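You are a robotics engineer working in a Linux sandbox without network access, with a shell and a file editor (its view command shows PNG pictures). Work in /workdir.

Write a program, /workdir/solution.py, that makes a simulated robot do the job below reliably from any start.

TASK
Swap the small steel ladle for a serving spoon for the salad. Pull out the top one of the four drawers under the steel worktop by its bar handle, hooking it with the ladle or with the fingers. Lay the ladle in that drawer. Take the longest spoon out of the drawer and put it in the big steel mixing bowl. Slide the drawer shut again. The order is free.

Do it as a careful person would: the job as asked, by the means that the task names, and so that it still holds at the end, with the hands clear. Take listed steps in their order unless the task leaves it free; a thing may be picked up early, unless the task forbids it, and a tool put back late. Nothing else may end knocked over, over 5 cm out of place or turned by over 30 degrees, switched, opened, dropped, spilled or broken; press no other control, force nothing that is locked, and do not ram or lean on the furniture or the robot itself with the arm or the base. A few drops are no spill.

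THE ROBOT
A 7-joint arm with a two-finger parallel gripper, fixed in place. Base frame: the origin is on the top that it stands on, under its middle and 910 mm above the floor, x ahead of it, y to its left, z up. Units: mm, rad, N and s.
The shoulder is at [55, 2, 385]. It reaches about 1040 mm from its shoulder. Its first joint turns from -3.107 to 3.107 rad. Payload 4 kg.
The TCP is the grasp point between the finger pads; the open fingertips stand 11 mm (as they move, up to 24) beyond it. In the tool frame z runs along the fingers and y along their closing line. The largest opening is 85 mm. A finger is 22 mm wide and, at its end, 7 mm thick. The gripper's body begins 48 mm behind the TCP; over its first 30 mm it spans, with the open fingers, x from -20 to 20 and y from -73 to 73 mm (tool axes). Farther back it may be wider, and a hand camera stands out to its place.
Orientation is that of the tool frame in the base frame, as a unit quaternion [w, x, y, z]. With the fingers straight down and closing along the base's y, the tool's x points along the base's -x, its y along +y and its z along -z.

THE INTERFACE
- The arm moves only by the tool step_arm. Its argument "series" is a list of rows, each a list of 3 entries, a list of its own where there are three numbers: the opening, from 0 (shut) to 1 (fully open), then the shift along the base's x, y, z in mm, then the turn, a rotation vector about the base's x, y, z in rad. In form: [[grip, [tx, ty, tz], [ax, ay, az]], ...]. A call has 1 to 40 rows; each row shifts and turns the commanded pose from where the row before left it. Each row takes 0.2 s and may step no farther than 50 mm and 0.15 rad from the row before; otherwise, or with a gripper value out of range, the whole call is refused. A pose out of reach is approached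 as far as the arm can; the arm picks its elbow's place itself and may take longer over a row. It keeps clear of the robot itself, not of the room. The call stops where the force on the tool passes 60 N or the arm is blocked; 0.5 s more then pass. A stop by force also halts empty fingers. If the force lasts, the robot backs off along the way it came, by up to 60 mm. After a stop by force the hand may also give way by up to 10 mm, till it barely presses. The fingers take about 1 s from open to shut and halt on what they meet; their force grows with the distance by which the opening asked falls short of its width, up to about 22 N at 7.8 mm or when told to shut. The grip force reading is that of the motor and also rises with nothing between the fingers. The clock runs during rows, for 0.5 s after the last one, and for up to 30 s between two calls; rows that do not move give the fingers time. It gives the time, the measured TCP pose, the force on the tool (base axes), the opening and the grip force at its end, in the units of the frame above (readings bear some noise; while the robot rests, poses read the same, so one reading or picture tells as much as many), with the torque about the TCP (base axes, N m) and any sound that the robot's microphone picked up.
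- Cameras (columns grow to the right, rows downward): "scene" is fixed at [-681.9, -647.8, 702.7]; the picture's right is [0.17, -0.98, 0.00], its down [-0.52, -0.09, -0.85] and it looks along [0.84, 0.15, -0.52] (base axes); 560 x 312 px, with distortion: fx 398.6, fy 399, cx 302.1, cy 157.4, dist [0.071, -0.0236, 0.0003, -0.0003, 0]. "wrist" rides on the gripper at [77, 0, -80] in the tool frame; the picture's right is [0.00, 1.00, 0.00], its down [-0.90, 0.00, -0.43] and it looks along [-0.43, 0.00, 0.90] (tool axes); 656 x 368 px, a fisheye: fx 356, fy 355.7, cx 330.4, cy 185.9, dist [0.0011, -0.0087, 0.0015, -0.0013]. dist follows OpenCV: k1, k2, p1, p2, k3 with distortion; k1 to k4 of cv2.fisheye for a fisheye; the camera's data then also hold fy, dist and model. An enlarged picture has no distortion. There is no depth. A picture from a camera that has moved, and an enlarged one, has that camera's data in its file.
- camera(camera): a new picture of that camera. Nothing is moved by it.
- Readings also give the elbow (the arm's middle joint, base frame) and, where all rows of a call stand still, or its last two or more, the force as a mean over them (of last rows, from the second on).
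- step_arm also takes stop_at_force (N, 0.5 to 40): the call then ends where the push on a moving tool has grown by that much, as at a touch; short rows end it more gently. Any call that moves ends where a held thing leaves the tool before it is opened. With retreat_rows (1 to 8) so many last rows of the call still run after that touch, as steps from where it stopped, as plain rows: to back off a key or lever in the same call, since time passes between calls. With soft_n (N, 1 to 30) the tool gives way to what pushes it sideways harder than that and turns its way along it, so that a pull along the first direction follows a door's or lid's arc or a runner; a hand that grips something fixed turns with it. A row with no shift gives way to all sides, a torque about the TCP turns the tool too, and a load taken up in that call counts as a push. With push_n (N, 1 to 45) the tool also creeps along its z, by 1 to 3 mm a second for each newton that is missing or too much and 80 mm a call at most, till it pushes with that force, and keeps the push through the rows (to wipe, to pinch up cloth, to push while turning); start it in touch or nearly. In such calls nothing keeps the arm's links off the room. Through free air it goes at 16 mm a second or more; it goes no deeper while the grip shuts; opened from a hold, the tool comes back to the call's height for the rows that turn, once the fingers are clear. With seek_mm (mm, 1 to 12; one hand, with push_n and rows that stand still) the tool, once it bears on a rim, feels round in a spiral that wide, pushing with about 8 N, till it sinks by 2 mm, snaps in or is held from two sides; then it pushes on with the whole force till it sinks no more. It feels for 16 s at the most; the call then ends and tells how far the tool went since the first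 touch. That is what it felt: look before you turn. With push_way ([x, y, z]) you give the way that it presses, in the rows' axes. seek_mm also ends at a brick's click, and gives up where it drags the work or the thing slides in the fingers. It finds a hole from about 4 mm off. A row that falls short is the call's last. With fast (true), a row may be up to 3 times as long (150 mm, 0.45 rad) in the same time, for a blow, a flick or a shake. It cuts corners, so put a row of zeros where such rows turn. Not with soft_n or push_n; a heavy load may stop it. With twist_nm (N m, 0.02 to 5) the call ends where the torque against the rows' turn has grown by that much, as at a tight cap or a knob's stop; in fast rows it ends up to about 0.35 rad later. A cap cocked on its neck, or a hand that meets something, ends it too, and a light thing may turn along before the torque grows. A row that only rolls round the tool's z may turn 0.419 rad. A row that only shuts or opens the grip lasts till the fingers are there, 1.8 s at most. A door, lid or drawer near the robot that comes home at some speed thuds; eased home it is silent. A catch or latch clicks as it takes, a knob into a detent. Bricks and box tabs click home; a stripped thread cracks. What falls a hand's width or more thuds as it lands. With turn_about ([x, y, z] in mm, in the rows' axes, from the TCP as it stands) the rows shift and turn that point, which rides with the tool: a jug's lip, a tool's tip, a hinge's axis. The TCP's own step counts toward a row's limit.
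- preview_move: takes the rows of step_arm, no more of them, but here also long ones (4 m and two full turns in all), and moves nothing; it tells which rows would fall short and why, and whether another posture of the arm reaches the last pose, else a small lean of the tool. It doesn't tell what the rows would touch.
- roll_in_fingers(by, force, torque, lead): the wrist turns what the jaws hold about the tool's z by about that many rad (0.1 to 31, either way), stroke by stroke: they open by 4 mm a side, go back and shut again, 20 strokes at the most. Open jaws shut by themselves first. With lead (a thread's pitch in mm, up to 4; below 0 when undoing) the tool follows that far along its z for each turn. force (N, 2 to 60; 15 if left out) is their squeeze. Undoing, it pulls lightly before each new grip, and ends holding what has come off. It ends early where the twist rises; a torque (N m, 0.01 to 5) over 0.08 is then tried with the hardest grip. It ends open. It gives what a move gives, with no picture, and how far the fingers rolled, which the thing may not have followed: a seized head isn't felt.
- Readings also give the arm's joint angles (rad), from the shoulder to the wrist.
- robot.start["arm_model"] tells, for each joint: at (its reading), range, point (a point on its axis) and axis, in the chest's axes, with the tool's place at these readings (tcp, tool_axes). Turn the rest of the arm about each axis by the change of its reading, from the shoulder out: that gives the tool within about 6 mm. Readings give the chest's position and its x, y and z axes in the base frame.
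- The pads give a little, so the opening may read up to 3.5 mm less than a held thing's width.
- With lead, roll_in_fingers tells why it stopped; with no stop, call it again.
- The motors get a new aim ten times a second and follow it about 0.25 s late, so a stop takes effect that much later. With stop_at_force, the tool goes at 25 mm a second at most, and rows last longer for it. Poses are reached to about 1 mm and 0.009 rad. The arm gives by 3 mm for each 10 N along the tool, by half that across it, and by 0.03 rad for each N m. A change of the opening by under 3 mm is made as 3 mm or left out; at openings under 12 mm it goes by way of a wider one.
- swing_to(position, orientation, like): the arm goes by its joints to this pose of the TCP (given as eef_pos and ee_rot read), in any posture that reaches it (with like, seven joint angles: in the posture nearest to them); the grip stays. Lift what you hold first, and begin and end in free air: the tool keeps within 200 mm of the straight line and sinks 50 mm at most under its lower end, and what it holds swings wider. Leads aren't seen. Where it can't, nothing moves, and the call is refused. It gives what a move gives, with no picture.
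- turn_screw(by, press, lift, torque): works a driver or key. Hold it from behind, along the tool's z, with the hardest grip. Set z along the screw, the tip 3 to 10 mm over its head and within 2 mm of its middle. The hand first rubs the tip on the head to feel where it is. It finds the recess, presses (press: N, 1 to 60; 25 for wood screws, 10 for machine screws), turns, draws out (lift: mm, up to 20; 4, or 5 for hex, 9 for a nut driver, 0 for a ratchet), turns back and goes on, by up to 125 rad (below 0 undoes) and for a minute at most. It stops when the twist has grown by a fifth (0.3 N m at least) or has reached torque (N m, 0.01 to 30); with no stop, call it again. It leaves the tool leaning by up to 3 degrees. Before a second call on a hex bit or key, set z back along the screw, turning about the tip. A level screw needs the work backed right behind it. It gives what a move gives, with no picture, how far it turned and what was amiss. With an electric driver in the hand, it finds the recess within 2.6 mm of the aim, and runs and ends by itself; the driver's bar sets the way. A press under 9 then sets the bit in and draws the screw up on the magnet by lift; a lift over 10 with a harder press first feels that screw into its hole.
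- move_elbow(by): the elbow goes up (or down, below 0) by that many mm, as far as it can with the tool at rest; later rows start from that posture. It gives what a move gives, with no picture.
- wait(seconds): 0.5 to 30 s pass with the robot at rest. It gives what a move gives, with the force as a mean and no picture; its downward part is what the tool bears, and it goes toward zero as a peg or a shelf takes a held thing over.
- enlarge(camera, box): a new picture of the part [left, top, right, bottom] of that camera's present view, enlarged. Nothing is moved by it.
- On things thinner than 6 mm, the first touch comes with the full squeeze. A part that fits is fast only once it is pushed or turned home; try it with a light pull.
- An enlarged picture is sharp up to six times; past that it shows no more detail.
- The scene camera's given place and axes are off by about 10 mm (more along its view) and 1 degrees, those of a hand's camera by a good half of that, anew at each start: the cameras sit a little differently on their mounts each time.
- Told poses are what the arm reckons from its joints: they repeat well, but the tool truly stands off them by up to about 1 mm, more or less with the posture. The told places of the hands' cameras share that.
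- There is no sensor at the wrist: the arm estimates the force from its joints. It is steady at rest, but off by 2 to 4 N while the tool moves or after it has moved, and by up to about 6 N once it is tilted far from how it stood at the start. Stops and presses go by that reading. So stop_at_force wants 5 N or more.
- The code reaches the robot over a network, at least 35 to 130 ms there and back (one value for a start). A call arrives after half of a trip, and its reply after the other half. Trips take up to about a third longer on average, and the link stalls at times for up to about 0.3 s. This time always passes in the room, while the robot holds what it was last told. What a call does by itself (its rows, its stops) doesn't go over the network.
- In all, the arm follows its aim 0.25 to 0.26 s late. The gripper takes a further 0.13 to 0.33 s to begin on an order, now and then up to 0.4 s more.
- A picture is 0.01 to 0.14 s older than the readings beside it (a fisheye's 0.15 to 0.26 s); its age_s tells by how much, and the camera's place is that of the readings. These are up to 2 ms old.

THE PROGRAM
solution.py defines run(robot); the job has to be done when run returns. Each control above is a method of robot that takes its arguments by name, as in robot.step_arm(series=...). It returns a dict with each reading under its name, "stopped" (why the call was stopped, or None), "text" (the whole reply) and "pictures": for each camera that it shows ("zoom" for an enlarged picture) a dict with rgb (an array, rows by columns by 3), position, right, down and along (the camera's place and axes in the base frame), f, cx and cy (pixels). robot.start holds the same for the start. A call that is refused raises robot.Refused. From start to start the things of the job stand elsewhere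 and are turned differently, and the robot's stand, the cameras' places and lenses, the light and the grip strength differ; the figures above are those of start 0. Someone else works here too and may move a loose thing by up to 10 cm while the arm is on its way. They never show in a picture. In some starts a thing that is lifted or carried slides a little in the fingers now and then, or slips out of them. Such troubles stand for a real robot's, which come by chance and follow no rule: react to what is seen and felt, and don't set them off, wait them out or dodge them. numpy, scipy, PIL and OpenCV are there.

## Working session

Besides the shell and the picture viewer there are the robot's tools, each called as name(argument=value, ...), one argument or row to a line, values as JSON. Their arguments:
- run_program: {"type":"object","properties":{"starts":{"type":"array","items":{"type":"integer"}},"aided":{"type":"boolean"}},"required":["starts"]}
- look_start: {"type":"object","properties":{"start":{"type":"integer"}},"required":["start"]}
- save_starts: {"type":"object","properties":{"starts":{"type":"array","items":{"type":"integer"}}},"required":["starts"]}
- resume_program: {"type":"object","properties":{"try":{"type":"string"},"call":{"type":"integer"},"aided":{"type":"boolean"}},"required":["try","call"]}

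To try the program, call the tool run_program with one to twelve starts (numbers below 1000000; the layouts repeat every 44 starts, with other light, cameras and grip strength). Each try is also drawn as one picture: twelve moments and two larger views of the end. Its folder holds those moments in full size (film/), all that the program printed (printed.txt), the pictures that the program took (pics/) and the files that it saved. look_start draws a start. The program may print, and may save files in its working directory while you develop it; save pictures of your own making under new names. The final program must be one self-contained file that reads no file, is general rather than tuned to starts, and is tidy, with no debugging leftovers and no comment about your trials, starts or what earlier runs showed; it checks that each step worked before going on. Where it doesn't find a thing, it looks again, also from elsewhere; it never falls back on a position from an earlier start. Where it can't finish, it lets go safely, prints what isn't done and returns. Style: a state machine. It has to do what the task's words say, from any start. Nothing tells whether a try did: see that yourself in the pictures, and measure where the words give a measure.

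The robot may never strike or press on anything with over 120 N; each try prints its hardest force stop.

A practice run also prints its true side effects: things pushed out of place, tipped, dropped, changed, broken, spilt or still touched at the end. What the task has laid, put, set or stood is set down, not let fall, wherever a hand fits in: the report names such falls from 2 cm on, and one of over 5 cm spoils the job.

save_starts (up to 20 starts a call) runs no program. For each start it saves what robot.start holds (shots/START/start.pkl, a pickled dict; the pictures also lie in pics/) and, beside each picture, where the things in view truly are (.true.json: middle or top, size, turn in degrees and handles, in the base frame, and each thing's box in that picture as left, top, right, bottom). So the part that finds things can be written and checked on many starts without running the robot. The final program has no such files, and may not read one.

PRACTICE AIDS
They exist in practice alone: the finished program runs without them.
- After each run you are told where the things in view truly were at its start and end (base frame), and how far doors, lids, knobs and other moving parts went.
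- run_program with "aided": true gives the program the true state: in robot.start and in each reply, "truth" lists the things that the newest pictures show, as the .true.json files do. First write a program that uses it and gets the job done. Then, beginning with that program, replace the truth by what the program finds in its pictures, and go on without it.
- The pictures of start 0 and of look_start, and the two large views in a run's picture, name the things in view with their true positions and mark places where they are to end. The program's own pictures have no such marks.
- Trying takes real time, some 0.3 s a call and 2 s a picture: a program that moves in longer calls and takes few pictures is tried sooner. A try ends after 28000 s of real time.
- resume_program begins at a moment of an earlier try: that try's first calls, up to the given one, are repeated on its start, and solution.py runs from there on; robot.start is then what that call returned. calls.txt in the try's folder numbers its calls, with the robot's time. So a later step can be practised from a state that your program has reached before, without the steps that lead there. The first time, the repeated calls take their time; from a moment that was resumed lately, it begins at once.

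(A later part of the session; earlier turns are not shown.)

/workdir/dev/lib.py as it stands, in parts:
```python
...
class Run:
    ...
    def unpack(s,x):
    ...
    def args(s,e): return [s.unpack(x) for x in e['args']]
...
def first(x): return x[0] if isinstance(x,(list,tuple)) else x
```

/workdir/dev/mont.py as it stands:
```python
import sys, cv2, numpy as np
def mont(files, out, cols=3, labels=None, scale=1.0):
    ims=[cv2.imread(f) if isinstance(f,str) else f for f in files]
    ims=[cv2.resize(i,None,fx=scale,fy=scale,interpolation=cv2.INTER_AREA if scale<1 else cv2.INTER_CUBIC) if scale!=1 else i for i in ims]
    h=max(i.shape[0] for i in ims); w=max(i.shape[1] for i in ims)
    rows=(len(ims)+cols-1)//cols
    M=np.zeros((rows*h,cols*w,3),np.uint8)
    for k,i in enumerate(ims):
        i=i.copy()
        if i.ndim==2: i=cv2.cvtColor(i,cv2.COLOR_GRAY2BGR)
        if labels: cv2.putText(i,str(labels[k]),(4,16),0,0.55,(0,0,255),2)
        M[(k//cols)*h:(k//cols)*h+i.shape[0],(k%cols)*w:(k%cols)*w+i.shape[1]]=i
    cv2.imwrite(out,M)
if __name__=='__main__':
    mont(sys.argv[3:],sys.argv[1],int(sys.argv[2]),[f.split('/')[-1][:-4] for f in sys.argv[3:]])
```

```bash
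cd /workdir; cat dev/p_motion.py; cat dev/fake.py; cat dev/lib.py; cat dev/edit.py
```

```text
import collections
import contextlib
import copy
import enum
import functools
import itertools

import cv2
import numpy as np
from scipy import ndimage, optimize
from scipy.spatial.transform import Rotation

UP = np.array([0.0, 0.0, 1.0])
FULL_OPENING = 85.0
EMPTY = 0.8                 # shut fingers that read less than this hold nothing
JOINT_AXES = (UP, (0, 1, 0), -UP, (0, 1, 0), -UP, (0, 1, 0), -UP)
CAMERA_PLACE = np.array([77.0, 0.0, -80.2])
CAMERA_AXES = np.array([[0.0, -0.9025, -0.4307], [1.0, 0.0, 0.0], [0.0, -0.4307, 0.9025]])


class Trouble(Exception):
    """A step did not work."""


class OutOfReach(Trouble):
    """The arm cannot get to a pose."""


# ---------------------------------------------------------------- geometry

def unit(v):
    v = np.asarray(v, float)
    return v / np.linalg.norm(v)


def level(v):
    """The horizontal unit vector under v."""
    return unit([v[0], v[1], 0.0])


def heading(angle):
    return np.array([np.cos(angle), np.sin(angle), 0.0])


def turn(axis, angle):
    return Rotation.from_rotvec(unit(axis) * angle).as_matrix()


def axes_from(z, x):
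    """Right-handed axes with this z, and with x as near as it can be to the given one."""
    z = unit(z)
    x = unit(x - z * np.dot(x, z))
    return np.column_stack([x, np.cross(z, x), z])


def camera_pose(eye, along, top):
    """The tool pose in which the hand camera at eye looks that way over the fingers, its picture's top to top."""
    along = unit(along)
    down = unit(along * np.dot(top, along) - top)
    R = np.column_stack([np.cross(down, along), down, along]) @ turn([1, 0, 0], -0.13) @ CAMERA_AXES.T
    return eye - R @ CAMERA_PLACE, R


def between(poses, step):
    """Poses about step mm apart on the straight moves from each of the poses to the next."""
    for (p0, R0), (p, R) in zip(poses, poses[1:]):
        spin = Rotation.from_matrix(R @ R0.T).as_rotvec()
        count = int(max(np.linalg.norm(p - p0), 150 * np.linalg.norm(spin)) / step) + 1
        for share in np.arange(1, count + 1) / count:
            yield p0 + share * (p - p0), Rotation.from_rotvec(share * spin).as_matrix() @ R0


def grid(*ranges):
    """All combinations of values from these ranges, as rows."""
    return np.stack(np.meshgrid(*(np.arange(*r) for r in ranges), indexing="ij"), axis=-1).reshape(-1, len(ranges))


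class Frame:
    """The counter's frame: x to the right along its edge, y into it, z up."""

    def __init__(self, origin, inward):
        self.origin = np.array([origin[0], origin[1], 0.0])
        self.y = level(inward)
        self.x = np.cross(self.y, UP)
        self.axes = np.column_stack([self.x, self.y, UP])

    def at(self, x, y, z):
        return self.origin + self.axes @ np.array([x, y, z], float)

    def local(self, points):
        return (np.asarray(points, float) - self.origin) @ self.axes


# ---------------------------------------------------------------- the hand's shape

def tip_reach(opening):
    """How far the fingertips stand beyond the TCP."""
    return 24.0 - 13.0 * (opening / FULL_OPENING) ** 2


def hand_balls(p, R, opening):
    """Centres and radii of balls that outline fingers, gripper, camera and wrist."""
    half, tip = opening / 2, tip_reach(opening)
    share = opening / FULL_OPENING
    mirrored = [(7.5, half + 3.5, tip - 3.5, 3.5), (7, half + 5, tip - 20, 5), (13, half + 8, tip - 45, 6),
                (6, half + 25, tip - 51, 7), (4, half / 2 + 41, -47 - 17 * share, 7),
                (4, 56 + 6 * share, -64 - 23 * share, 7), (0, 20, -65, 19)]
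    balls = [(sx * x, sy * y, z, r) for x, y, z, r in mirrored for sx in (-1, 1) for sy in (-1, 1)]
    balls += [(36 * np.cos(a), 36 * np.sin(a), -87, 6) for a in np.arange(12) * np.pi / 6]
    balls += [(x, y, z, 7) for x in (-46, 89) for y in (-10, 10) for z in (-88, -110)]
    balls += [(65, 0, z, 15) for z in (-96, -130, -175)]
    balls += [(0, 0, z, r) for z, r in ((-122, 42), (-165, 44), (-210, 46), (-260, 48), (-310, 52))]
    balls = np.array(balls, float)
    return p + balls[:, :3] @ R.T, balls[:, 3]


def lowest_point(p, R, opening):
    centres, radii = hand_balls(p, R, opening)
    return (centres[:, 2] - radii).min()


def box_distance(points, low, high):
    beyond = np.maximum(np.asarray(low) - points, points - np.asarray(high))
    return np.linalg.norm(np.maximum(beyond, 0), axis=1) + np.minimum(beyond.max(axis=1), 0)


def segment_distance(points, a, b):
    share = np.clip((points - a) @ (b - a) / np.dot(b - a, b - a), 0, 1)
    return np.linalg.norm(points - a - share[:, None] * (b - a), axis=1)


# ---------------------------------------------------------------- the arm

class Arm:
    """Moves the tool and keeps the newest readings."""

    def __init__(self, robot):
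        self.robot = robot
        model = robot.start["arm_model"]
        points = np.array(model["point"])
        self.shoulder = np.array([*points[0, :2], points[1, 2]]) + robot.start["chest position"]
        self.upper = np.linalg.norm(points[3] - points[1])
        self.fore = np.linalg.norm(points[5] - points[3])
        self.hand = np.linalg.norm(np.array(model["tcp"]) - points[5])
        self.limits = np.array(model["range"])
        self.grip = min(robot.start["opening"] / FULL_OPENING, 1.0)
        self.held = None        # the utensil between the fingers, in tool axes
        self.note(robot.start)

    def note(self, reply):
        w, x, y, z = reply["ee_rot"]
        self.p = np.array(reply["eef_pos"], float)
        self.R = Rotation.from_quat([x, y, z, w]).as_matrix()
        self.joints = np.array(reply["joint angles"])
        self.opening = reply["opening"]
        self.stopped = reply["stopped"]
        self.clicked = "heard: click" in reply["text"]
        if self.held is not None and self.opening < EMPTY:
            name, self.held = self.held.shape.name, None
            raise Trouble(f"the {name} has left the fingers")

    def spans(self, places, R, spare=10.0):
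        """Whether the wrist is neither too far nor too near with the tool at each of these places."""
        wrists = places - self.hand * R[:, 2] - self.shoulder
        distances = np.linalg.norm(wrists, axis=-1)
        return (distances > 290) & (distances < self.upper + self.fore - spare) & (np.hypot(*wrists.T[:2]) > 150)

    def posture(self, p, R, spare=10.0):
        """Joint angles that reach the pose with the elbow up, or None."""
        if not self.spans(p, R, spare):
            return None
        wrist = p - self.hand * R[:, 2] - self.shoulder
        distance = np.linalg.norm(wrist)
        bend = np.arccos((distance ** 2 - self.upper ** 2 - self.fore ** 2) / (2 * self.upper * self.fore))
        swing = np.arctan2(wrist[1], wrist[0])
        lean = (np.arctan2(np.hypot(*wrist[:2]), wrist[2])
                - np.arctan2(self.fore * np.sin(bend), self.upper + self.fore * np.cos(bend)))
        rest = (turn(UP, swing) @ turn([0, 1, 0], lean + bend)).T @ R @ np.diag([-1.0, -1.0, 1.0])
        joints = np.array([swing, lean, 0.0, bend, -np.arctan2(rest[1, 2], rest[0, 2]),
                           np.arccos(np.clip(rest[2, 2], -1, 1)), -np.arctan2(rest[2, 1], -rest[2, 0])])
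        within = np.all(joints > self.limits[:, 0] + 0.1) and np.all(joints < self.limits[:, 1] - 0.1)
        return joints if within and joints[5] > 0.25 and abs(joints[4]) < 2.4 and abs(joints[6]) < 2.65 else None

    def reaches(self, *poses, spare=10.0):
        """Whether all these poses can be reached one after another without the wrist unwinding."""
        postures = [self.posture(p, R, spare) for p, R in poses]
        return (all(q is not None for q in postures)
                and all(np.abs(a - b).max() < 1.5 for a, b in zip(postures, postures[1:])))

    def raised(self, p, R, height):
        """The point over p at this height or more, drawn in towards the robot as far as the reach demands; or None."""
        if p[2] >= height:
            return p
        points = (p + (height - p[2]) * UP - back * level(p - self.shoulder) for back in range(0, 201, 25))
        return next((point for point in points if self.reaches((point, R), spare=5)), None)

    def balls(self, p, R, opening):
        """Centres and radii of balls that outline the hand and, with the elbow up, the forearm."""
        centres, radii = hand_balls(p, R, opening)
        wrist = p - self.hand * R[:, 2]
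        distance, way = np.linalg.norm(wrist - self.shoulder), unit(wrist - self.shoulder)
        along = min((distance ** 2 + self.upper ** 2 - self.fore ** 2) / (2 * distance), self.upper)
        elbow = self.shoulder + along * way + np.sqrt(max(self.upper ** 2 - along ** 2, 0)) * axes_from(way, UP)[:, 0]
        shares = np.linspace(0.15, 1, 6)
        return np.vstack([centres, wrist + np.outer(shares, elbow - wrist)]), np.append(radii, 50 + 20 * shares)

    def tool_pose(self, joints):
        p, R = self.shoulder, np.eye(3)
        for axis, angle, length in zip(JOINT_AXES, joints, (0, self.upper, 0, self.fore, 0, self.hand, 0)):
            R = R @ turn(axis, angle)
            p = p + length * R[:, 2]
        return p, R @ np.diag([-1.0, -1.0, 1.0])

    def follow(self, poses, step=40.0, start=None, **options):
        """Goes through the poses on straight lines; True if nothing stopped it.

        A tool under load stands off its commanded pose: start then gives that pose.
        """
        rows, (p0, R0) = [], start or (self.p, self.R)
        for p, R in poses:
            shift, spin = p - p0, Rotation.from_matrix(R @ R0.T).as_rotvec()
            count = int(max(np.linalg.norm(shift) / step, np.linalg.norm(spin) / min(0.13, step / 200))) + 1
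            rows += [[self.grip, (shift / count).tolist(), (spin / count).tolist()]] * count
            p0, R0 = p, R
        rows += [[self.grip, [0, 0, 0], [0, 0, 0]]] * 2
        for first in range(0, len(rows), 40):
            self.note(self.robot.step_arm(series=rows[first:first + 40], **options))
            if self.stopped:
                return False
        return True

    def miss(self, p, R):
        """How far the tool is off a pose, with a turn counted at 100 mm a radian."""
        return np.linalg.norm(self.p - p) + 100 * Rotation.from_matrix(R @ self.R.T).magnitude()

    def check_free(self):
        if self.stopped:
            raise Trouble("the arm met something on its way")

    def line(self, p, R=None, step=40.0):
        """A straight move through free air."""
        R = self.R if R is None else R
        for allowed in (3, 6):
            if self.miss(p, R) > allowed:
                self.follow([(p, R)], step)
                self.check_free()
        if self.miss(p, R) > 6:
            raise OutOfReach("the arm fell short of its aim")

    def travel(self, p, R):
        """A move through free air; a long one goes by the joints, since on a straight line the elbow may swing out."""
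        goal = self.posture(p, R, spare=2.0)
        if goal is None:
            raise OutOfReach("a pose is out of reach")
        change = np.abs(goal - self.joints)
        if change.max() > 0.3:
            for joints in np.linspace(self.joints, goal, 2 + int(max(change[:6].max() / 0.7, change[6] / 1.3)))[1:]:
                self.swing(joints)
        self.line(p, R)

    def swing(self, joints):
        p, R = self.tool_pose(joints)
        x, y, z, w = Rotation.from_matrix(R).as_quat()
        try:
            self.note(self.robot.swing_to(position=p.tolist(), orientation=[w, x, y, z], like=joints.tolist()))
        except self.robot.Refused:
            self.follow([(p, R)])
        self.check_free()

    def set_opening(self, opening):
        self.grip = float(np.clip(opening / FULL_OPENING, 0, 1))
        self.note(self.robot.step_arm(series=[[self.grip, [0, 0, 0], [0, 0, 0]]]))
        return self.opening
import sys,json,pickle,time,os
MODE='truth'
for f in('p_motion','p_plan','p_see','p_job','truth','wrap'): exec(compile(open(f'/workdir/dev/{f}.py').read(),f,'exec'))
W.fake=True
class Dummy(Picture):
    def __init__(s,data,mount,opening): s.data=dict(index=0); s.eye=W.job.arm.p+W.job.arm.R@CAMERA_PLACE
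    def set_mount(s,m): pass
crowding=lambda *a:0.
Picture=Dummy; find_mount=lambda p:np.zeros(6); find_turn=lambda a,b,c,m:m
Job.snap=lambda s,wide: None
class Fake:
    class Refused(Exception): pass
    def __init__(s,i):
        s.start=pickle.load(open(f'/workdir/shots/{i}/start.pkl','rb')); s.r=dict(s.start); s.rows=0; s.low=99; s.dragged=None; s.notes=[]
    def step_arm(s,series,stop_at_force=None):
        a=W.job.arm; p,R=a.p.copy(),a.R.copy(); s.rows+=len(series)
        for g,t,w in series:
            assert np.linalg.norm(t)<=50 and np.linalg.norm(w)<=.15
            p=p+t; R=Rotation.from_rotvec(w).as_matrix()@R
            if a.posture(p,R,0) is None and W.state not in s.notes: s.notes.append(W.state); s.notes.append(np.round(a.joints,2).tolist())
        q=a.posture(p,R,0); x,y,z,w=Rotation.from_matrix(R).as_quat()
        o=g*85 if g>0 else (11 if W.state in('unlatch','take_spoon','put_spoon','take_ladle','lay_ladle') else 0)
        s.r.update({'eef_pos':p,'ee_rot':[w,x,y,z],'opening':o,'stopped':None,'text':'heard: click','joint angles':a.joints if q is None else q}); return s.r
    def swing_to(s,position,orientation,like):
        a=W.job.arm; P=np.array([a.tool_pose(q)[0] for q in np.linspace(a.joints,like,10)]); s.rows+=int(5+14*np.abs(a.joints-like).max())
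        if P[:,2].min()<P[[0,-1],2].min()-45 or segment_distance(P,P[0],P[-1]+1e-3).max()>190: s.notes.append('refused '+W.state)
        s.r.update({'eef_pos':position,'ee_rot':orientation,'joint angles':np.array(like),'stopped':None}); return s.r
_pd=plan_rake
def plan_rake(arm,room,thing):
    e=_pd(arm,room,thing); F=room.frame
    if e:
        k=np.linalg.norm(thing.ends()-e[0],axis=1).argmax(); piv=thing.ends()[k]*[1,1,0]; a=(e[0]-piv)[:2]; b=a+e[3][:2]*.73; ang=np.arctan2(b[1],b[0])-np.arctan2(a[1],a[0])
        arm.robot.dragged=Utensil(thing.shape,piv+turn(UP,ang)@(thing.origin-piv),turn(UP,ang)@thing.axes); arm.robot.notes.append(('drag',F.local(e[0]).round().tolist(),(e[1][:,2]@F.axes).round(1).tolist(),(e[1][:,0]@F.axes).round(1).tolist()))
    return e
def trial(i,X,Y,yaw):
    r=Fake(i); W.T={}; W.finds=[]
    for c in('scene','wrist'):
        for t in json.load(open(f'/workdir/shots/{i}/pics/000_{c}.true.json'))['things']: W.T[t['name']]=t
    F=_truth_frame(); W.job=J=Job(r)
    def lying(shape,pictures,room,z,expected=None):
        if expected:
            if r.dragged is not None: expected=r.dragged; r.dragged=None
            return expected
        if shape is SPOON: return Utensil.lying(SPOON,F.at(X,Y-room.pulled,FLOOR),np.arctan2(F.x[1],F.x[0])+np.radians(yaw)) if z<0 else None
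        return _lying(shape,z)
    TRUE['find_lying']=lambda *a:_q(lying(*a)); t=time.time(); print(i,end=' ')
    import io; b=io.StringIO()
    with contextlib.redirect_stdout(b): J.run()
    print(list(dict.fromkeys(b.getvalue().strip().split('\n'))),r.notes,r.rows,round(time.time()-t),flush=True)
known={0:(-100,97,172),1:(-34,497,-170),2:(45,162,-167),3:(-63,262,172),5:(-14,463,18),6:(102,221,90),7:(46,355,90),8:(133,220,90),10:(125,129,-20),11:(206,218,-78),12:(160,220,90),13:(122,220,90),14:(-17,417,-162),15:(128,212,90),16:(46,297,89),17:(47,292,89),19:(11,221,90),20:(179,385,-92),21:(84,410,-21),22:(135,221,89),24:(-24,394,9),26:(86,220,90),27:(46,279,89),28:(98,221,90),29:(218,378,-97),30:(216,292,100),31:(15,220,89),32:(85,220,89),33:(94,206,-165),34:(91,221,89),35:(207,340,-107),36:(89,221,90),37:(46,343,90),43:(46,382,89)}
if __name__=='__main__':
    for i in eval(sys.argv[1]): trial(i,*known.get(i,(46,293,90)))
import sys,json,glob,pickle,time,os
for f in('p_motion','p_plan','p_see','truth'): exec(compile(open(f'/workdir/dev/{f}.py').read(),f,'exec'))
sys.path.insert(0,'/workdir/dev')
from vis import load
from mont import mont
def draw(pic,P,im=None,col=(0,255,0),k=1):
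    if im is None: im=cv2.resize(pic.data['rgb'][...,::-1],None,fx=k,fy=k,interpolation=cv2.INTER_CUBIC)
    for u,v in zip(*pic.project(P)):
        if abs(u)<5e3 and abs(v)<5e3: cv2.circle(im,(int(round((u+.5)*k-.5)),int(round((v+.5)*k-.5))),1 if k>1 else 0,col,-1)
    return im
def field_image(pic,blur=0):
    f=pic.fields[blur]; h=(np.arctan2(f[...,1],f[...,0])%(2*np.pi))/2/np.pi*180
    return cv2.cvtColor(np.dstack([h,np.full_like(h,200),np.clip(np.linalg.norm(f[...,:2],axis=2),0,1)*255]).astype(np.uint8),cv2.COLOR_HSV2BGR)
def true_frame(T):
    d=T['top drawer']; a=np.array(d['axis']); a=heading(np.round(np.arctan2(a[1],a[0])/np.radians(5))*np.radians(5)); return Frame(np.array(d['handles'][0])-a*d['now'],-a)
class Rb: pass
def layout(i):
    r=Rb(); r.start=pickle.load(open(f'/workdir/shots/{i}/start.pkl','rb')); arm=Arm(r); T={}
    for c in('scene','wrist'):
        for t in json.load(open(f'/workdir/shots/{i}/pics/000_{c}.true.json'))['things']: T[t['name']]=t
    room=Room(arm); room.frame=true_frame(T)
    room.bowl=Bowl(T['steel mixing bowl']['centre'])
    l=T['sauce ladle']; room.ladle=true_thing(LADLE,l)
    return arm,room
class Run:
    def __init__(s,r):
        s.dir=sorted(glob.glob(f'/workdir/runs/*{r}'))[-1]; s.name=os.path.basename(s.dir); s.start=int(s.name.split('start')[1])
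        d=pickle.load(open(s.dir+'/finds.pkl','rb')); s.finds,s.pics=d['finds'],d['pics']
        s.files=sorted(glob.glob(s.dir+'/pics/*.png'))[2:]; s.mount=s.finds[0]['mount']
        s.arm,s.room=layout(s.start%44); s.F=s.room.frame
    def data(s,i):
        d={k:v for k,v in load(s.files[i]).items() if v is not None}; d['index']=i; return d
    def pic(s,i): return Picture(s.data(i),s.mount,s.pics[i]['opening'])
    def unpack(s,x):
        k=x[0]
        if k=='pic': return s.pic(x[1])
        if k=='list': return [s.unpack(y) for y in x[1]]
        if k=='room':
            r=Room(s.arm); vars(r).update({a:s.unpack(b) for a,b in x[1].items()})
            if isinstance(r.bowl,np.ndarray): r.bowl=Bowl(r.bowl)
            return r
        if k=='bowl': return Bowl(x[1],x[2])
        if k=='frame': return Frame(x[1],x[2])
        if k=='shape': return dict(ladle=LADLE,spoon=SPOON)[x[1]]
        if k=='thing': return Utensil(dict(ladle=LADLE,spoon=SPOON)[x[1]],x[2],x[3])
        return x[1]
    def args(s,e): return [s.unpack(x) for x in e['args']]
    def show(s,ids,cols=4,scale=.6,out='/workdir/dev/m.png'):
        mont([s.files[i] for i in ids],out,cols,labels=[f"{s.start}:{i} {s.pics[i]['state']}" for i in ids],scale=scale)
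    def where(s,t):
        a=heading(np.radians(t['yaw']))@s.F.axes
        return (s.F.local(t['centre']).round().astype(int).tolist(),int(np.degrees(np.arctan2(a[1],a[0]))),t['tilt'],t['foot_top_z'])
def crop(p,th,lab,size=150,k=2.6):
    u,v=p.project(th.at(th.shape.points)); c=int((u.min()+u.max())/2),int((v.min()+v.max())/2); h=int(max(np.ptp(u),np.ptp(v))/2*1.25); k=470/(2*h)
    o=utensil_model(th.shape,4,*np.round(unit(p.eye-th.origin)@th.axes,1))
    im=draw(p,th.at(o.points),k=k); im=cv2.copyMakeBorder(im,500,500,500,500,0); x,y=int(c[0]*k)+500,int(c[1]*k)+500
    im=im[y-235:y+235,x-235:x+235].copy(); cv2.putText(im,lab,(5,20),0,.6,(0,0,255),2); return im
def floor_pic(R,e):
    A=R.args(e); m=FloorMap(*A); room=A[1]; d=m.distances
    xs,ys=np.meshgrid(np.arange(-254,254,1.1),np.arange(18,-400,-1.1)); P=room.frame.origin+np.dstack([xs,ys,xs*0+FLOOR+4])@room.frame.axes.T
    out=np.zeros(xs.shape+(3,),np.uint8)
    for p in A[0]:
        u,v=p.project(P); im=p.sample(p.data['rgb'][...,::-1].copy(),u,v); ok=(p.sample(unhidden(p,room,FLOOR).fields[0][...,2],u,v)>.5)|(out.sum(2)==0); out[ok]=im[ok]
    g=m.gap(np.dstack([xs,ys])); out[g<=0]=out[g<=0]*.6+[0,0,100]; out[(g>19)&(g<21.5)]=(0,160,0); cv2.putText(out,str(R.start),(5,20),0,.7,(255,0,0),2); return out
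def true_mount(R):
    """mount that best fits the truly placed things"""
    f=R.dir+'/mount.npy'
    if os.path.exists(f): return np.load(f)
    obs=[]; seen=set()
    for e in R.finds:
        if 'T' not in e: continue
        T=e['T']; ids=lambda a:[a[1]] if a[0]=='pic' else [x[1] for x in a[1]]
        if e['name']=='find_pull':
            c=np.array([[0,-T['top drawer']['now'],BAR_HEIGHT]]); obs+=[(R.pic(i),lambda p,s,c=c:rate_bar([p],R.F,c,s)[0]) for i in ids(e['args'][0])[:1]]
        if e['name']=='find_bowl' and e['state']!='put_spoon':
            c=np.array(T['steel mixing bowl']['centre'])*[1,1,0]; obs+=[(R.pic(i),lambda p,s,c=c:match([p],bowl_model,c,np.eye(3),s)[0]@[.5,.3,.2]) for i in ids(e['args'][0])[-1:]]
        if e['name']=='find_lying' and len(obs)<14 and first(R.unpack(e['true'])) is not None:
            th=first(R.unpack(e['true']))
            if abs(th.rest()[2])<.1: obs+=[(R.pic(i),lambda p,s,th=th:rate_utensil(p,th,s)[0]) for i in ids(e['args'][1])]
        if e['name']=='find_edge': obs+=[(R.pic(i),lambda p,s:.5*rate_edge([p],R.F,0.,s)[0,0]) for i in ids(e['args'][0])]
    fp=Picture(R.data(0),R.mount,None); obs.append((fp,lambda p,s:2*match([p],finger_model,p.p,p.R,s/6)[0,0]))
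    def score(m,s):
        for p,_ in obs: p.set_mount(m)
        return np.mean([f(p,s) for p,f in obs])
    m=R.finds[3]['mount']
    for s in(4,2,1,1): m,q=climb(lambda m:score(m,s),m,s*np.array([.4,.4,.7,.003,.003,.003]))
    np.save(f,m); return m
def first(x): return x[0] if isinstance(x,(list,tuple)) else x
import re
def sub(path,old,new,count=1):
    s=open(path).read(); assert s.count(old)>=1,(path,old[:60]); open(path,'w').write(s.replace(old,new) if count==0 else s.replace(old,new,count))
def repl_def(path,name,new,indent=''):
    """replace a top-level def/class (or a method with indent) by new text"""
    s=open(path).read()
    m=re.search(rf'^({indent}@[^\n]*\n)*{indent}(def|class) {name}\b.*?(?=^\n{{{2 if not indent else 1},}}{indent}\S|^\n\n\S|\Z)',s,re.S|re.M); assert m,name
    new=new.strip('\n')+'\n' if new.strip() else ''
    rest=s[m.end():]
    if not new: rest=rest.lstrip('\n')
    open(path,'w').write(s[:m.start()]+new+rest)
S,P,J,M=(f'/workdir/dev/p_{n}.py' for n in('see','plan','job','motion'))
```

```bash
cd /workdir; export OMP_NUM_THREADS=1; ls runs | grep -E "start(460|108|152|20)$"; cat runs/033_start460/printed.txt | head -30; cat dev/mc.py; cat > /tmp/a.py <<'E'
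exec(open('/workdir/dev/lib.py').read())
R=Run('033_start460')
for i,e in enumerate(R.finds): print(i,e['name'],e['state'])
E
python /tmp/a.py | head -30
```

```text
022_start108
025_start152
033_start460
TAKE_SPOON: the spoon is out of reach
TAKE_SPOON: the spoon is out of reach
TAKE_SPOON: the spoon is out of reach
TAKE_SPOON: the spoon is out of reach
TAKE_SPOON: the spoon is out of reach
Not done: the longest spoon is not in the bowl.
"""mc.py part: is there a plan for a ladle that someone has moved?"""
exec(open('/workdir/dev/lib.py').read()); exec(open('/workdir/dev/p_job.py').read())
part=int(sys.argv[1]); only=eval(sys.argv[2]) if len(sys.argv)>2 else None
class Free:
    def __init__(s,room): s.lo,s.hi=room.drawer_floor(); s.hi[1]=EDGE
    def gap(s,P): return np.minimum(P-s.lo,s.hi-P).min(axis=-1)
bad=0; n=0; rs=[]
for i in range(44):
    arm,room=layout(i); F=room.frame; L=room.ladle; rng=np.random.default_rng(i)
    room.pulled=HandleMoves(arm,room).longest_pull(); job=Job.__new__(Job); job.arm,job.room,job.takes=arm,room,collections.Counter()
    for k in range(12):
        pl,b,_=L.rest(); th=Utensil.lying(LADLE,pl*[1,1,0]+rng.uniform(40,100)*heading(rng.uniform(0,6.3)),b+rng.normal()*.25,rng.choice([0,.61,.7,.9,.98,1.55])*rng.choice([-1,1]))
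        P=th.at(LADLE.points)
        if F.local(P)[:,1].min()<EDGE or F.local(P)[:,1].max()>330 or np.hypot(*(P-room.bowl.foot).T[:2]).min()<110 or np.hypot(*(P-arm.shoulder).T[:2]).min()<100: continue
        if (i+k)%2!=part or only and (i,k) not in only: continue
        t=time.time(); plan=job.plan_take(th,110,lambda thing,held:plan_lay(arm,room,thing,held,Free(room))); n+=1
        log=[]
        for _ in range(4):
            if plan is not None: break
            d=plan_fetch(arm,room,th)
            if d is None: break
            log.append((int(np.linalg.norm(d.shift)+.5),int(np.degrees(np.arccos(-d.R[2,2]))))); th=Utensil(LADLE,th.origin+d.shift,th.axes)
            plan=job.plan_take(th,110,lambda thing,held:plan_lay(arm,room,thing,held,Free(room)))
        if log: print((i,k),log,plan is not None)
        if plan is None:
            bad+=1; g=sum(1 for _ in itertools.islice(grasps(arm,room,th,[(u,0) for u in th.shape.grips],1.5),100)); out=level(th.origin-arm.shoulder)
            print((i,k),'r',int(np.hypot(*(th.origin-arm.shoulder)[:2])),'head-out',int(np.degrees(np.arccos(np.dot(out,heading(th.rest()[1]))))),'roll',round(th.rest()[2],1),'bowl',int(np.hypot(*(th.origin-room.bowl.foot)[:2])),'grasps',g,'rake',plan_rake(arm,room,th) is not None,round(time.time()-t),flush=True)
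print(bad,'of',n)
0 find_edge survey
1 find_drawers find_drawer
2 fit_edge find_things
3 find_bowl find_things
4 find_lying find_things
5 find_pull unlatch
6 find_pull unlatch
7 find_pull draw_out
8 find_bowl take_spoon
9 find_in_bowl take_spoon
10 find_bowl take_spoon
11 find_in_bowl take_spoon
12 find_lying take_spoon
13 find_lying take_spoon
14 find_lying take_spoon
15 find_lying take_spoon
16 find_bowl take_spoon
17 find_in_bowl take_spoon
18 find_bowl take_spoon
19 find_in_bowl take_spoon
20 find_lying take_spoon
21 find_lying take_spoon
22 find_bowl take_spoon
23 find_in_bowl take_spoon
24 find_bowl take_spoon
25 find_in_bowl take_spoon
26 find_lying take_spoon
27 find_lying take_spoon
28 find_bowl take_spoon
29 find_in_bowl take_spoon
```

```bash
cd /workdir; cat dev/p_see.py
```

```text
NOTES = []
NOTE = NOTES.append
# ---------------------------------------------------------------- pictures

class Outline:
    """Points along curves, each with the curve's direction there and the number of the part that it belongs to."""

    def __init__(self, *parts, spacing=4.0):
        rows = []
        for number, curves in enumerate(parts):
            for curve in map(np.array, curves):
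                run = np.append(0, np.cumsum(np.linalg.norm(np.diff(curve, axis=0), axis=1)))
                marks = np.linspace(0, run[-1], int(run[-1] / spacing) + 2)
                knots = np.column_stack([np.interp(marks, run, column) for column in curve.T])
                steps = np.diff(knots, axis=0)
                rows.append(np.column_stack([knots[1:] - steps / 2, steps / np.linalg.norm(steps, axis=1)[:, None],
                                             np.full(len(steps), number)]))
        rows = np.vstack(rows).astype(np.float32)
        self.points, self.tangents = rows[:, :3], rows[:, 3:6]
        self.members = np.float32(rows[:, 6:] == np.arange(len(parts)))


def edge_tensor(image):
    """The gradient at twice its angle, so that both sides of a line add up; its length is the edge's energy."""
    gx, gy = (cv2.Scharr(image, cv2.CV_32F, *order) / 32 for order in ((1, 0), (0, 1)))
    tensor = cv2.GaussianBlur(np.dstack([(gx * gx - gy * gy).mean(2), (2 * gx * gy).mean(2)]), (0, 0), 0.6)
    return tensor, np.linalg.norm(tensor, axis=2)


class Picture:
    """A picture of the hand camera, turned into a field that tells where sharp edges are and how they run."""

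    def __init__(self, data, mount, opening):
        self.data = data
        self.told_axes = np.column_stack([data[name] for name in ("right", "down", "along")])
        self.R = self.told_axes @ CAMERA_AXES.T
        self.p = data["position"] - self.R @ CAMERA_PLACE
        self.set_mount(mount)
        light = cv2.GaussianBlur(np.log(data["rgb"].astype(np.float32) + 12), (0, 0), 0.7)
        self.texture = np.clip((light - cv2.GaussianBlur(light, (0, 0), 3)).mean(2), -0.1, 0.1)
        tensor, energy = edge_tensor(light)
        _, detail = edge_tensor(light - 0.85 * cv2.GaussianBlur(light, (0, 0), 1.9))
        self.sharpness = detail / (detail + max(6 * np.median(detail), 1e-4))
        field = tensor * (self.sharpness / (cv2.dilate(energy, np.ones((3, 3))) + 1e-9))[..., None]
        self.fields = {0: np.dstack([field, np.ones_like(energy)])}
        if opening is not None:
            self.hide_fingers(opening)

    def set_mount(self, mount):
        """Corrects the camera's told place by a shift and by a turn about the TCP, both in its own axes."""
        spin = Rotation.from_rotvec(self.told_axes @ mount[3:]).as_matrix()
        self.eye = np.float32(self.p + spin @ (self.data["position"] + self.told_axes @ mount[:3] - self.p))
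        self.axes = np.float32(spin @ self.told_axes)

    def project(self, points):
        data = self.data
        x, y, z = np.moveaxis((np.asarray(points, np.float32) - self.eye) @ self.axes, -1, 0)
        if data.get("model") == "fisheye":
            off_axis = np.hypot(x, y) + 1e-6
            angle = np.arctan2(off_axis, z)
            scale = angle * np.polyval(np.float32([*data["dist"][::-1], 1]), angle * angle) / off_axis
        else:
            scale = 1 / np.maximum(z, 1e-3)
        return data["cx"] + data["f"] * x * scale, data["cy"] + data.get("fy", data["f"]) * y * scale

    def ground(self, height):
        """Where the ray of each pixel of an enlarged picture comes down to this height."""
        v, u = np.indices(self.sharpness.shape, np.float32)
        rays = np.dstack([u - self.data["cx"], v - self.data["cy"], np.full_like(u, self.data["f"])]) @ self.axes.T
        return self.eye + rays * ((height - self.eye[2]) / np.minimum(rays[..., 2:], -1e-3))

    def only(self, mask):
        """A copy of the picture with all but these pixels out of view."""
        part = copy.copy(self)
        part.fields = {0: self.fields[0] * mask[..., None]}
        return part

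    def hide_fingers(self, opening):
        covered, half, tip = np.zeros(self.sharpness.shape, np.uint8), opening / 2, tip_reach(opening)
        for side, box in itertools.product((1, -1), (((-13, 13), (half - 1.5, half + 13), (tip - 40, tip + 1)),
                                                     ((-20, 20), (half - 8, half + 32), (tip - 64, tip - 34)))):
            corners = self.project(self.p + np.array(list(itertools.product(*box))) * [1, side, 1] @ self.R.T)
            cv2.fillConvexPoly(covered, cv2.convexHull(np.int32(np.clip(np.column_stack(corners), -1e4, 1e4))), 1)
        self.fields = self.only(covered == 0).fields

    def sample(self, image, u, v):
        u, v, shape = np.float32(u).reshape(-1, u.shape[-1]), np.float32(v).reshape(-1, u.shape[-1]), u.shape
        chunks = [cv2.remap(image, u[i:i + 30000], v[i:i + 30000], cv2.INTER_LINEAR) for i in range(0, len(u), 30000)]
        return np.concatenate(chunks).reshape(shape + image.shape[2:])

    def edges_near(self, points):
        """Whether sharp edges show close to each of these points."""
        strength = cv2.GaussianBlur(np.hypot(*np.moveaxis(self.fields[0], -1, 0)[:2]), (0, 0), 5)
        return self.sample(cv2.dilate(strength, np.ones((9, 9))), *self.project(points[None] + 10 * UP))[0] > 0.12

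    def busy(self, points):
        """Whether something shows at each of these points of a plain surface."""
        strength = cv2.GaussianBlur(np.hypot(*np.moveaxis(self.fields[0], -1, 0)[:2]), (0, 0), 2)
        return self.sample(strength, *self.project(points)) > 0.2

    def agreement(self, points, tangents, blur=0):
        """How well, from -1 to 1, an edge runs along each point's tangent, and whether the point is in view."""
        if blur not in self.fields:
            gain = np.float32([1 + blur / 2, 1 + blur / 2, 1])
            self.fields[blur] = np.clip(cv2.GaussianBlur(self.fields[0], (0, 0), blur) * gain, -1, 1)
        u, v = self.project(points)
        du, dv = np.subtract(self.project(points + tangents), (u, v))
        a, b, seen = np.moveaxis(self.sample(self.fields[blur], u, v), -1, 0)
        return (a * (dv * dv - du * du) - b * 2 * du * dv) / (du * du + dv * dv + 1e-9), seen


def climb(score, start, steps):
    """The nearest peak of score, and its height."""
    start, steps = np.array(start, float), np.array(steps, float)
    simplex = np.vstack([np.zeros(len(start)), np.eye(len(start))])
    best = optimize.minimize(lambda x: -score(start + x * steps), simplex[0], method="Nelder-Mead",
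                             options=dict(initial_simplex=simplex, xatol=0.05, fatol=1e-3, maxfev=300))
    return start + best.x * steps, -best.fun


def highest(found):
    return max(found, key=lambda peak: peak[1])


def peaks(scores, places, apart, count):
    """The indices of the best scores whose places lie apart from each other."""
    found, left = [], np.array(scores, float)
    while len(found) < count and np.isfinite(left.max(initial=-np.inf)):
        found.append(int(np.argmax(left)))
        left[np.linalg.norm(places - places[found[-1]], axis=1) < apart] = -np.inf
    return found


def match(pictures, model, origins, axes, slack=0.0, least_seen=0.6):
    """For each origin, how well each part of a model placed there shows, give or take slack mm.

    A model gives its outline for the way to the eye. A part counts as poorer where less than the share
    least_seen of it is in view.
    """
    origins, total, seen = np.reshape(origins, (-1, 1, 3)), 0, 0
    for picture in pictures:
        to_eye = picture.eye - origins.mean(axis=(0, 1))
        outline = model(*np.round(unit(to_eye) @ axes, 1))
        blur = np.round(2 * slack * picture.data["f"] / np.linalg.norm(to_eye)) / 2
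        points, tangents = np.float32(origins + outline.points @ axes.T), np.float32(outline.tangents @ axes.T)
        shares = np.array(picture.agreement(points, tangents, blur)) @ (outline.members / outline.members.sum(axis=0))
        total, seen = total + shares[0], seen + shares[1]
    return total / np.maximum(seen, least_seen)


# ---------------------------------------------------------------- how the things look

@functools.lru_cache(maxsize=None)
def finger_model(*_):
    return Outline([np.array(edge) * [1, side, 1] for side in (1, -1) for edge in (
        [(11, 48.8, -25), (11, 48.8, 5)], [(11, 43.75, -25), (11, 43.75, 5)], [(-11.2, 42.5, -22), (-11.2, 42.5, 5)],
        [(8.8, 43.5, 10.3), (8.8, 48, 10.3)], [(6, 42.5, 11.1), (-6, 42.5, 11.1)], [(11, 44, -26.5), (11, 48, -26.5)])],
        spacing=2)


@functools.lru_cache(maxsize=None)
def edge_model(*_):
    """The bright line on the worktop's rounded edge."""
    return Outline([[(-900, EDGE + 2.4, 0), (900, EDGE + 2.4, 0)]], spacing=12)


@functools.lru_cache(maxsize=None)
def bar_model(*toward):
    """The streaks along a bar handle and its posts, and the places beside and beyond it where none should be."""
    x, y = np.eye(3)[:2]
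    across_bar, across_post = unit(np.cross(x, toward)), unit(np.cross(y, toward))

    def along_bar(offsets, start, end):
        return [[offset * across_bar + side * u * x for u in (start, end)] for offset in offsets for side in (1, -1)]

    return Outline(along_bar((-6, -3, 0, 3, 6), 0, 98),
                   [[side * 80 * x + offset * across_post + v * y for v in (9, 38)]
                    for offset in (-4, 0, 4) for side in (1, -1)],
                   along_bar((-10, 10), 0, 98), along_bar((-4, 0, 4), 106, 140), spacing=8)


@functools.lru_cache(maxsize=None)
def bowl_model(*_):
    return Outline(*([circle(z * UP, UP, radius)] for radius, z in ((129.5, 123.5), (122, 124), (57, 4))), spacing=10)


def arc(ring, keep):
    """The stretch of a closed curve whose points are marked."""
    first = np.argmax(keep & ~np.roll(keep, 1))
    return np.roll(ring, -first, axis=0)[:keep.sum()]


@functools.lru_cache(maxsize=None)
def utensil_model(shape, spacing, *toward):
    """The handle's outer and inner half, the head's far contour and its rim, and where a longer thing would go on."""
    marks = np.linspace(*shape.handle[[0, -1], 0], 13)
    outer, inner = shape.sides(marks[:7], toward), shape.sides(marks[6:], toward)
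    view = axes_from(toward, [1, 0, 0.01])
    flat = np.float32(shape.head @ view[:, :2])
    hull = shape.head[cv2.convexHull(flat, returnPoints=False)[:, 0]] @ view
    hull[:, 2] = hull[:, 2].mean()
    contour = arc(hull, hull[:, 0] > hull[:, 0].min() + 0.2 * np.ptp(hull[:, 0])) @ view.T
    from_behind = np.dot(shape.inward, toward) >= 0.05
    rim = arc(shape.rim, (shape.rim - shape.tips[1]) @ toward > -1) if from_behind else shape.rim
    return Outline(outer + [[side[0] - [3, 0, 0] for side in outer]], inner, [contour], [rim],
                   [[side[0] + u * unit(side[0] - side[-1]) for u in (18, 45)] for side in outer], spacing=spacing)


def rate_bar(pictures, frame, places, slack):
    bar, posts, beside, beyond = match(pictures, bar_model, frame.origin + places @ frame.axes.T, frame.axes, slack).T
    return 0.6 * bar + 0.4 * posts - 0.25 * np.maximum(beside, 0) - 0.3 * np.maximum(beyond, 0)


def rate_utensil(picture, thing, slack, shifts=0.0):
    model = functools.partial(utensil_model, thing.shape, 3 + 4 * slack)
    outer, inner, contour, rim, beyond = match([picture], model, thing.origin + shifts, thing.axes, slack).T
    poorest = np.min([outer, inner, 0.65 * contour + 0.35 * rim], axis=0)
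    return (outer + inner + contour + rim) / 8 + poorest / 2 - 0.3 * np.maximum(beyond, 0)


def unhidden(picture, room, height):
    """The part of a picture that shows the top at this height, with no furniture or bowl in the way."""
    def ground(z):
        return np.moveaxis(room.frame.local(picture.ground(z)), -1, 0)[:2]

    if height < FLOOR / 2:
        low, high = room.drawer_floor()
        mask = ((ground(0)[1] < EDGE - 3) & (ground(-38)[1] < EDGE - 3) & (ground(-43)[1] > 62 - room.pulled)
                & (ground(FLOOR)[1] < high[1] - 7))
        for z, margin in ((FLOOR + 17, -3), (WALL_TOP, 4)):
            mask &= np.all((ground(z).T > low + margin) & (ground(z).T < high - margin), axis=-1).T
    else:
        mask = np.abs(ground(0)[1] - EDGE) > 7
    if room.bowl is not None:
        for radius, z in BOWL_PROFILE[2:]:
            mask &= np.linalg.norm((picture.ground(z) - room.bowl.top)[..., :2], axis=2) > radius + 4
    return picture.only(mask)


# ---------------------------------------------------------------- finding things

MAYBE, LIKELY, SURE = 0.36, 0.44, 0.53      # how well a utensil shows


def find_mount(pictures):
    """How the hand camera sits off its told place, from where the open fingers show in its pictures."""
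    def score(shifts, roll, slack=0.0):
        total = 0
        for picture in pictures:
            picture.set_mount([0, 0, 0, 0, 0, roll])
            origins = picture.p - shifts @ picture.told_axes.T
            total = total + match([picture], finger_model, origins, picture.R, slack)[:, 0]
        return total / len(pictures)

    shifts = grid((-14, 15), (-14, 15), (-20, 21, 2))
    best, _ = highest(climb(lambda x: score(x[:3], x[3])[0], [*shifts[i], roll], [0.5, 0.5, 1, 0.005])
                      for i in peaks(score(shifts, 0.0, 0.45), shifts, 3, 2) for roll in (-0.01, 0, 0.01))
    return np.array([*best[:3], 0, 0, best[3]])


def find_turn(ahead, spun, aside, mount):
    """The mount with the turn that makes three pictures from one spot agree: downwards, spun round, to the side."""
    points = (ahead.eye * [1, 1, 0] + grid((-360, 360, 4), (-360, 360, 4), (0, 1))).reshape(180, 180, 3)

    def likeness(other, angles):
        views = []
        for picture in (ahead, other):
            picture.set_mount([*mount[:3], *angles])
            views.append(picture.sample(picture.texture * picture.fields[0][..., 2], *picture.project(points)))
        a, b = (view * (views[0] * views[1] != 0) for view in views)
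        return np.sum(a * b) / np.sqrt(np.sum(a * a) * np.sum(b * b) + 1e-9)

    tilts = grid((-0.033, 0.034, 0.003), (-0.033, 0.034, 0.003))
    tilt, _ = climb(lambda x: likeness(spun, [*x, 0]), max(tilts, key=lambda x: likeness(spun, [*x, 0])), [0.001] * 2)
    roll = max(np.arange(-0.035, 0.035, 0.0005), key=lambda x: likeness(aside, [*tilt, x]))
    NOTE([mount[5], likeness(spun, [*tilt, roll]), likeness(aside, [*tilt, roll])])
    return np.array([*mount[:3], *tilt, roll])


def rate_edge(pictures, frame, offsets, slack):
    origins = frame.origin + np.reshape(offsets, (-1, 1)) * frame.y
    return np.array([match([picture], edge_model, origins, frame.axes, slack)[:, 0] for picture in pictures])


def find_edge(pictures):
    """A frame at the long straight edge of the top that the robot stands on, or None."""
    def score(angle, offsets, slack):
        shares = rate_edge(pictures, Frame([0, 0], heading(angle)), offsets, slack)
        return (shares.mean(axis=0) + shares.min(axis=0)) / 2

    lines = grid((0, 2 * np.pi, 0.012), (-350, -60, 3))
    scores = np.concatenate([score(angle, np.unique(lines[:, 1]), 2.0) for angle in np.unique(lines[:, 0])])
    (angle, offset), quality = highest(climb(lambda x: score(*x, 1.0)[0], lines[i], [0.005, 2])
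                                       for i in peaks(scores, lines * [500, 1], 8, 6))
    NOTE(quality)
    return Frame(offset * heading(angle), heading(angle)) if quality > 0.1 else None


def fit_edge(pictures, frame):
    """The frame, shifted and turned to where the worktop's edge shows in pictures taken from over the top."""
    def moved(angle, offset):
        return Frame(frame.at(0, offset, 0), turn(UP, angle) @ frame.y)

    best = np.zeros(2)
    for slack in (3.0, 1.5, 0.7):
        best, _ = climb(lambda x: rate_edge(pictures, moved(*x), 0.0, slack).mean(), best, [0.002 * slack, slack])
    return moved(*best)


def find_drawers(picture, frame):
    """How far along the counter the stack of four drawers is, from their bar handles; or None."""
    middle = frame.local(picture.eye)[0]
    places = grid((middle - 560, middle + 560, 2), (-10, 11, 2), (BAR_HEIGHT, BAR_HEIGHT + 1))
    scores = np.concatenate([np.mean([rate_bar([picture], frame, part - below * DRAWER_PITCH * UP, 1.0)
                                      for below in range(4)], axis=0) for part in np.array_split(places, 10)])
    NOTE([round(float(scores[i]),2) for i in peaks(scores,places,30,3)])
    return places[scores.argmax(), 0] if scores.max() > 0.23 else None


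def find_pull(picture, frame):
    """How far the top drawer is out, from where its bar shows; or None."""
    places = grid((-490, 15, 1), (-8, 9, 2), (BAR_HEIGHT, BAR_HEIGHT + 1))[:, [1, 0, 2]]
    scores = np.concatenate([rate_bar([picture], frame, part, 0.7) for part in np.array_split(places, 20)])
    NOTE([round(float(scores[i]),2) for i in peaks(scores,places,30,2)])
    return -places[scores.argmax(), 1] if scores.max() > 0.38 else None


def find_bowl(pictures, room):
    """The mixing bowl on the worktop, or None."""
    def score(feet, axes, slack):
        return match(pictures, bowl_model, feet, axes, slack) @ [0.5, 0.3, 0.2]

    def fit(place):
        def rate(x, slack):
            bowl = Bowl(x[:2], x[2:])
            return score(bowl.foot, bowl.axes, slack)[0] - 0.5 * np.hypot(*x[2:])

        best = [*place[:2], 0, 0]
        for slack in (3.0, 1.0):
            best, quality = climb(lambda x: rate(x, slack), best, slack * np.array([2, 2, 0.015, 0.015]))
        return Bowl(best[:2], best[2:]), quality

    places = room.frame.origin + grid((-650, 651, 5), (50, 420, 5), (0, 1)) @ room.frame.axes.T
    bowl, quality = highest(fit(places[i]) for i in peaks(score(places, np.eye(3), 3.0), places, 8, 5))
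    NOTE([quality, np.degrees(np.arccos(bowl.axes[2,2]))])
    return bowl if quality > 0.35 else None


def bowl_shows(picture, room):
    """Whether the bowl's rim, of which little may be in view, runs where it is thought to be."""
    feet = room.bowl.foot + grid((-6, 7, 2), (-6, 7, 2), (0, 1))
    quality = match([picture], bowl_model, feet, room.bowl.axes, 1.5, least_seen=0.12)[:, :2].mean(axis=1).max()
    NOTE(quality)
    return quality > 0.3


def best_apart(guesses, count):
    """The best ways of lying that differ from each other, out of these pairs of a way and its score."""
    marks = np.array([[*place, *(100 * heading(bearing)), 20 * roll] for (place, bearing, roll), _ in guesses])
    return [guesses[i][0] for i in peaks([score for _, score in guesses], marks, 15, count)]


class Scan:
    """Looks in a picture for a utensil on the top at this height. A way of lying is a place, a bearing and a roll."""

    def __init__(self, shape, picture, room, height):
        self.shape, self.frame, self.picture = shape, room.frame, unhidden(picture, room, height)
        self.low, self.high = room.drawer_floor() if height == FLOOR else np.array([(-650, EDGE - 100), (650, 400)])
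        places = self.frame.origin + grid(*zip(self.low, self.high, (7, 7)), (height, height + 1)) @ self.frame.axes.T
        self.places = places[self.picture.edges_near(places)]

    def rate(self, places, bearing, roll, slack):
        """How well the utensil shows at each of these places; it counts against it if it would go through a wall."""
        thing, places = Utensil.lying(self.shape, np.zeros(3), bearing, roll), np.reshape(places, (-1, 3))
        middles, spread = self.frame.local(places)[:, :2], thing.at(self.shape.points) @ self.frame.axes[:, :2]
        low, high = middles + spread.min(axis=0), middles + spread.max(axis=0)
        beyond = np.maximum(self.low - low, high - self.high).max(axis=1)
        return rate_utensil(self.picture, thing, slack, places[:, None]) - 0.02 * np.maximum(beyond - 2 - 2 * slack, 0)

    def settle(self, place, bearing, roll):
        """The best of the ways of lying close to this one, and its score."""
        places = place + grid((-18, 19, 3), (-7.5, 8, 2.5), (0, 1)) @ turn(UP, bearing).T
        bearings = bearing + np.radians(np.arange(-5, 6, 2))
        scores = np.array([self.rate(places, other, roll, 1.7) for other in bearings])
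        i, j = np.unravel_index(scores.argmax(), scores.shape)
        return (places[j], bearings[i], roll), scores.max()

    def fit(self, place, bearing, roll):
        """The utensil lying about like this that shows best, and how well it does."""
        def way(x):
            return place + [x[0], x[1], 0], bearing + x[2], roll + 0.45 * np.tanh(x[3])

        best = np.zeros(4)
        for slack in (2.5, 1.0):
            best, quality = climb(lambda x: self.rate(*way(x), slack)[0] - self.shape.roll_cost * abs(way(x)[2]),
                                  best, slack * np.array([1, 1, 0.01, 0.2]))
        return Utensil.lying(self.shape, *way(best)), quality

    def sweep(self, rolls):
        """The best fits in all of the picture."""
        guesses = []
        for roll, bearing in itertools.product(rolls if len(self.places) else (), np.radians(np.arange(0, 360, 6))):
            scores = self.rate(self.places, bearing, roll, 3.5)
            guesses += [((self.places[i], bearing, roll), scores[i]) for i in peaks(scores, self.places, 30, 3)]
        guesses = [self.settle(*guess) for guess in best_apart(guesses, 30 * len(rolls))]
        return [self.fit(*guess) for guess in best_apart(guesses, 4)]


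def find_lying(shape, pictures, room, height, expected=None):
    """The likeliest utensil of this shape on the worktop or on the drawer's floor, and how well it shows."""
    scans, fits = [Scan(shape, picture, room, height) for picture in pictures], [(None, 0.0)]
    if expected is not None:
        (x, y, _), bearing, _ = expected.rest()
        fits += [scan.fit(*scan.settle(np.array([x, y, height]), bearing, roll)[0])
                 for scan in scans for roll in itertools.chain(*shape.rolls)]
    for rolls in shape.rolls:
        if highest(fits)[1] < SURE:
            fits += [fit for scan in scans for fit in scan.sweep(rolls)]
    NOTE([len(fits),round(float(highest(fits)[1]),2),round(float(max([q for t, q in fits if t is None or np.abs(t.origin - highest(fits)[0].origin).max() > 50])),2)])
    return highest(fits)


def find_in_bowl(picture, room):
    """The spoon that leans in the bowl, or None."""
    def moved(thing, x):
        return Utensil(SPOON, thing.origin + x[:3], thing.axes @ Rotation.from_rotvec(x[3:]).as_matrix())

    def fit(thing):
        best, quality = climb(lambda x: rate_utensil(picture, moved(thing, x), 1.5)[0], np.zeros(6),
                              [3, 3, 3, 0.15, 0.04, 0.03])
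        return moved(thing, best), quality

    guesses = [room.bowl.holding(leaning_spoon(lean, roll, skew), bearing)
               for lean, roll, skew, bearing in itertools.product(
                   (0.5, 0.6, 0.67, 0.78), (0,), (-0.15, -0.07, 0, 0.07, 0.15), np.arange(0, 6.28, 0.06))]
    scores = [rate_utensil(picture, thing, 3.5)[0] for thing in guesses]
    marks = np.array([thing.ends().ravel() for thing in guesses])
    thing, quality = highest(fit(guesses[i]) for i in peaks(scores, marks, 15, 4))
    NOTE(quality)
    return thing if quality > 0.3 else None


def crowding(pictures, thing, u):
    """How much of the drawer's floor is taken where the fingers would come down to grasp a thing's handle at u."""
    if thing.ground() != FLOOR:
        return 0.0
    finger = grid((-13, 14, 2), (PICK_OPENING / 2, PICK_OPENING / 2 + 10, 2), (FLOOR + 6, FLOOR + 7))
    fingers = np.array([finger, finger * [1, -1, 1]]) @ turn(UP, thing.rest()[1]).T
    points = thing.at(thing.shape.spine(u)) * [1, 1, 0] + fingers
    return max((picture.busy(points).mean() for picture in pictures), default=0.0)


class FloorMap:
    """How far each place of the open drawer's floor is from anything that lies there, or from what is not seen."""
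    CELL = 2.0

    def __init__(self, pictures, room):
        self.corner = np.array([-HALF_WIDTH, FRONT_WALL - room.pulled])
        xs, ys = np.arange(self.corner[0], HALF_WIDTH, self.CELL), np.arange(self.corner[1], EDGE, self.CELL)
        cells = np.stack([*np.meshgrid(xs, ys, indexing="ij"), np.full((len(xs), len(ys)), FLOOR + 6)], axis=-1)
        points = room.frame.origin + cells @ room.frame.axes.T
        seen, taken = np.zeros((2, len(xs), len(ys)), bool)
        for picture in (unhidden(picture, room, FLOOR) for picture in pictures):
            seen |= picture.sample(picture.fields[0][..., 2], *picture.project(points)) > 0.9
            taken |= picture.busy(points)
        self.distances = ndimage.distance_transform_edt(np.pad(seen & ~taken, 1))[1:-1, 1:-1] * self.CELL

    def gap(self, places):
        cells = np.moveaxis((places - self.corner) / self.CELL, -1, 0)
        return ndimage.map_coordinates(self.distances, cells, order=0)
```

```bash
cd /workdir; export OMP_NUM_THREADS=1; cat > /tmp/a.py <<'E'
exec(open('/workdir/dev/lib.py').read()); exec(open('/workdir/dev/p_job.py').read())
R=Run('033_start460')
e=R.finds[13]; A=R.args(e); room=A[2]; arm=R.arm; th=first(R.unpack(e['out'])) if 'out' in e else None
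print(e.keys())
E
python /tmp/a.py; ls runs/033_start460/pics | head -40
```

```text
dict_keys(['name', 'state', 'args', 'kw', 'mount', 'got', 'time', 'notes', 'true', 'T'])
000_scene.json
000_scene.png
000_wrist.json
000_wrist.png
003_wrist.json
003_wrist.png
007_wrist.json
007_wrist.png
010_wrist.json
010_wrist.png
015_wrist.json
015_wrist.png
021_wrist.json
021_wrist.png
026_wrist.json
026_wrist.png
033_zoom.json
033_zoom.png
039_zoom.json
039_zoom.png
044_zoom.json
044_zoom.png
064_zoom.json
064_zoom.png
080_zoom.json
080_zoom.png
086_zoom.json
086_zoom.png
090_zoom.json
090_zoom.png
093_zoom.json
093_zoom.png
098_zoom.json
098_zoom.png
103_zoom.json
103_zoom.png
122_zoom.json
122_zoom.png
139_zoom.json
139_zoom.png
```

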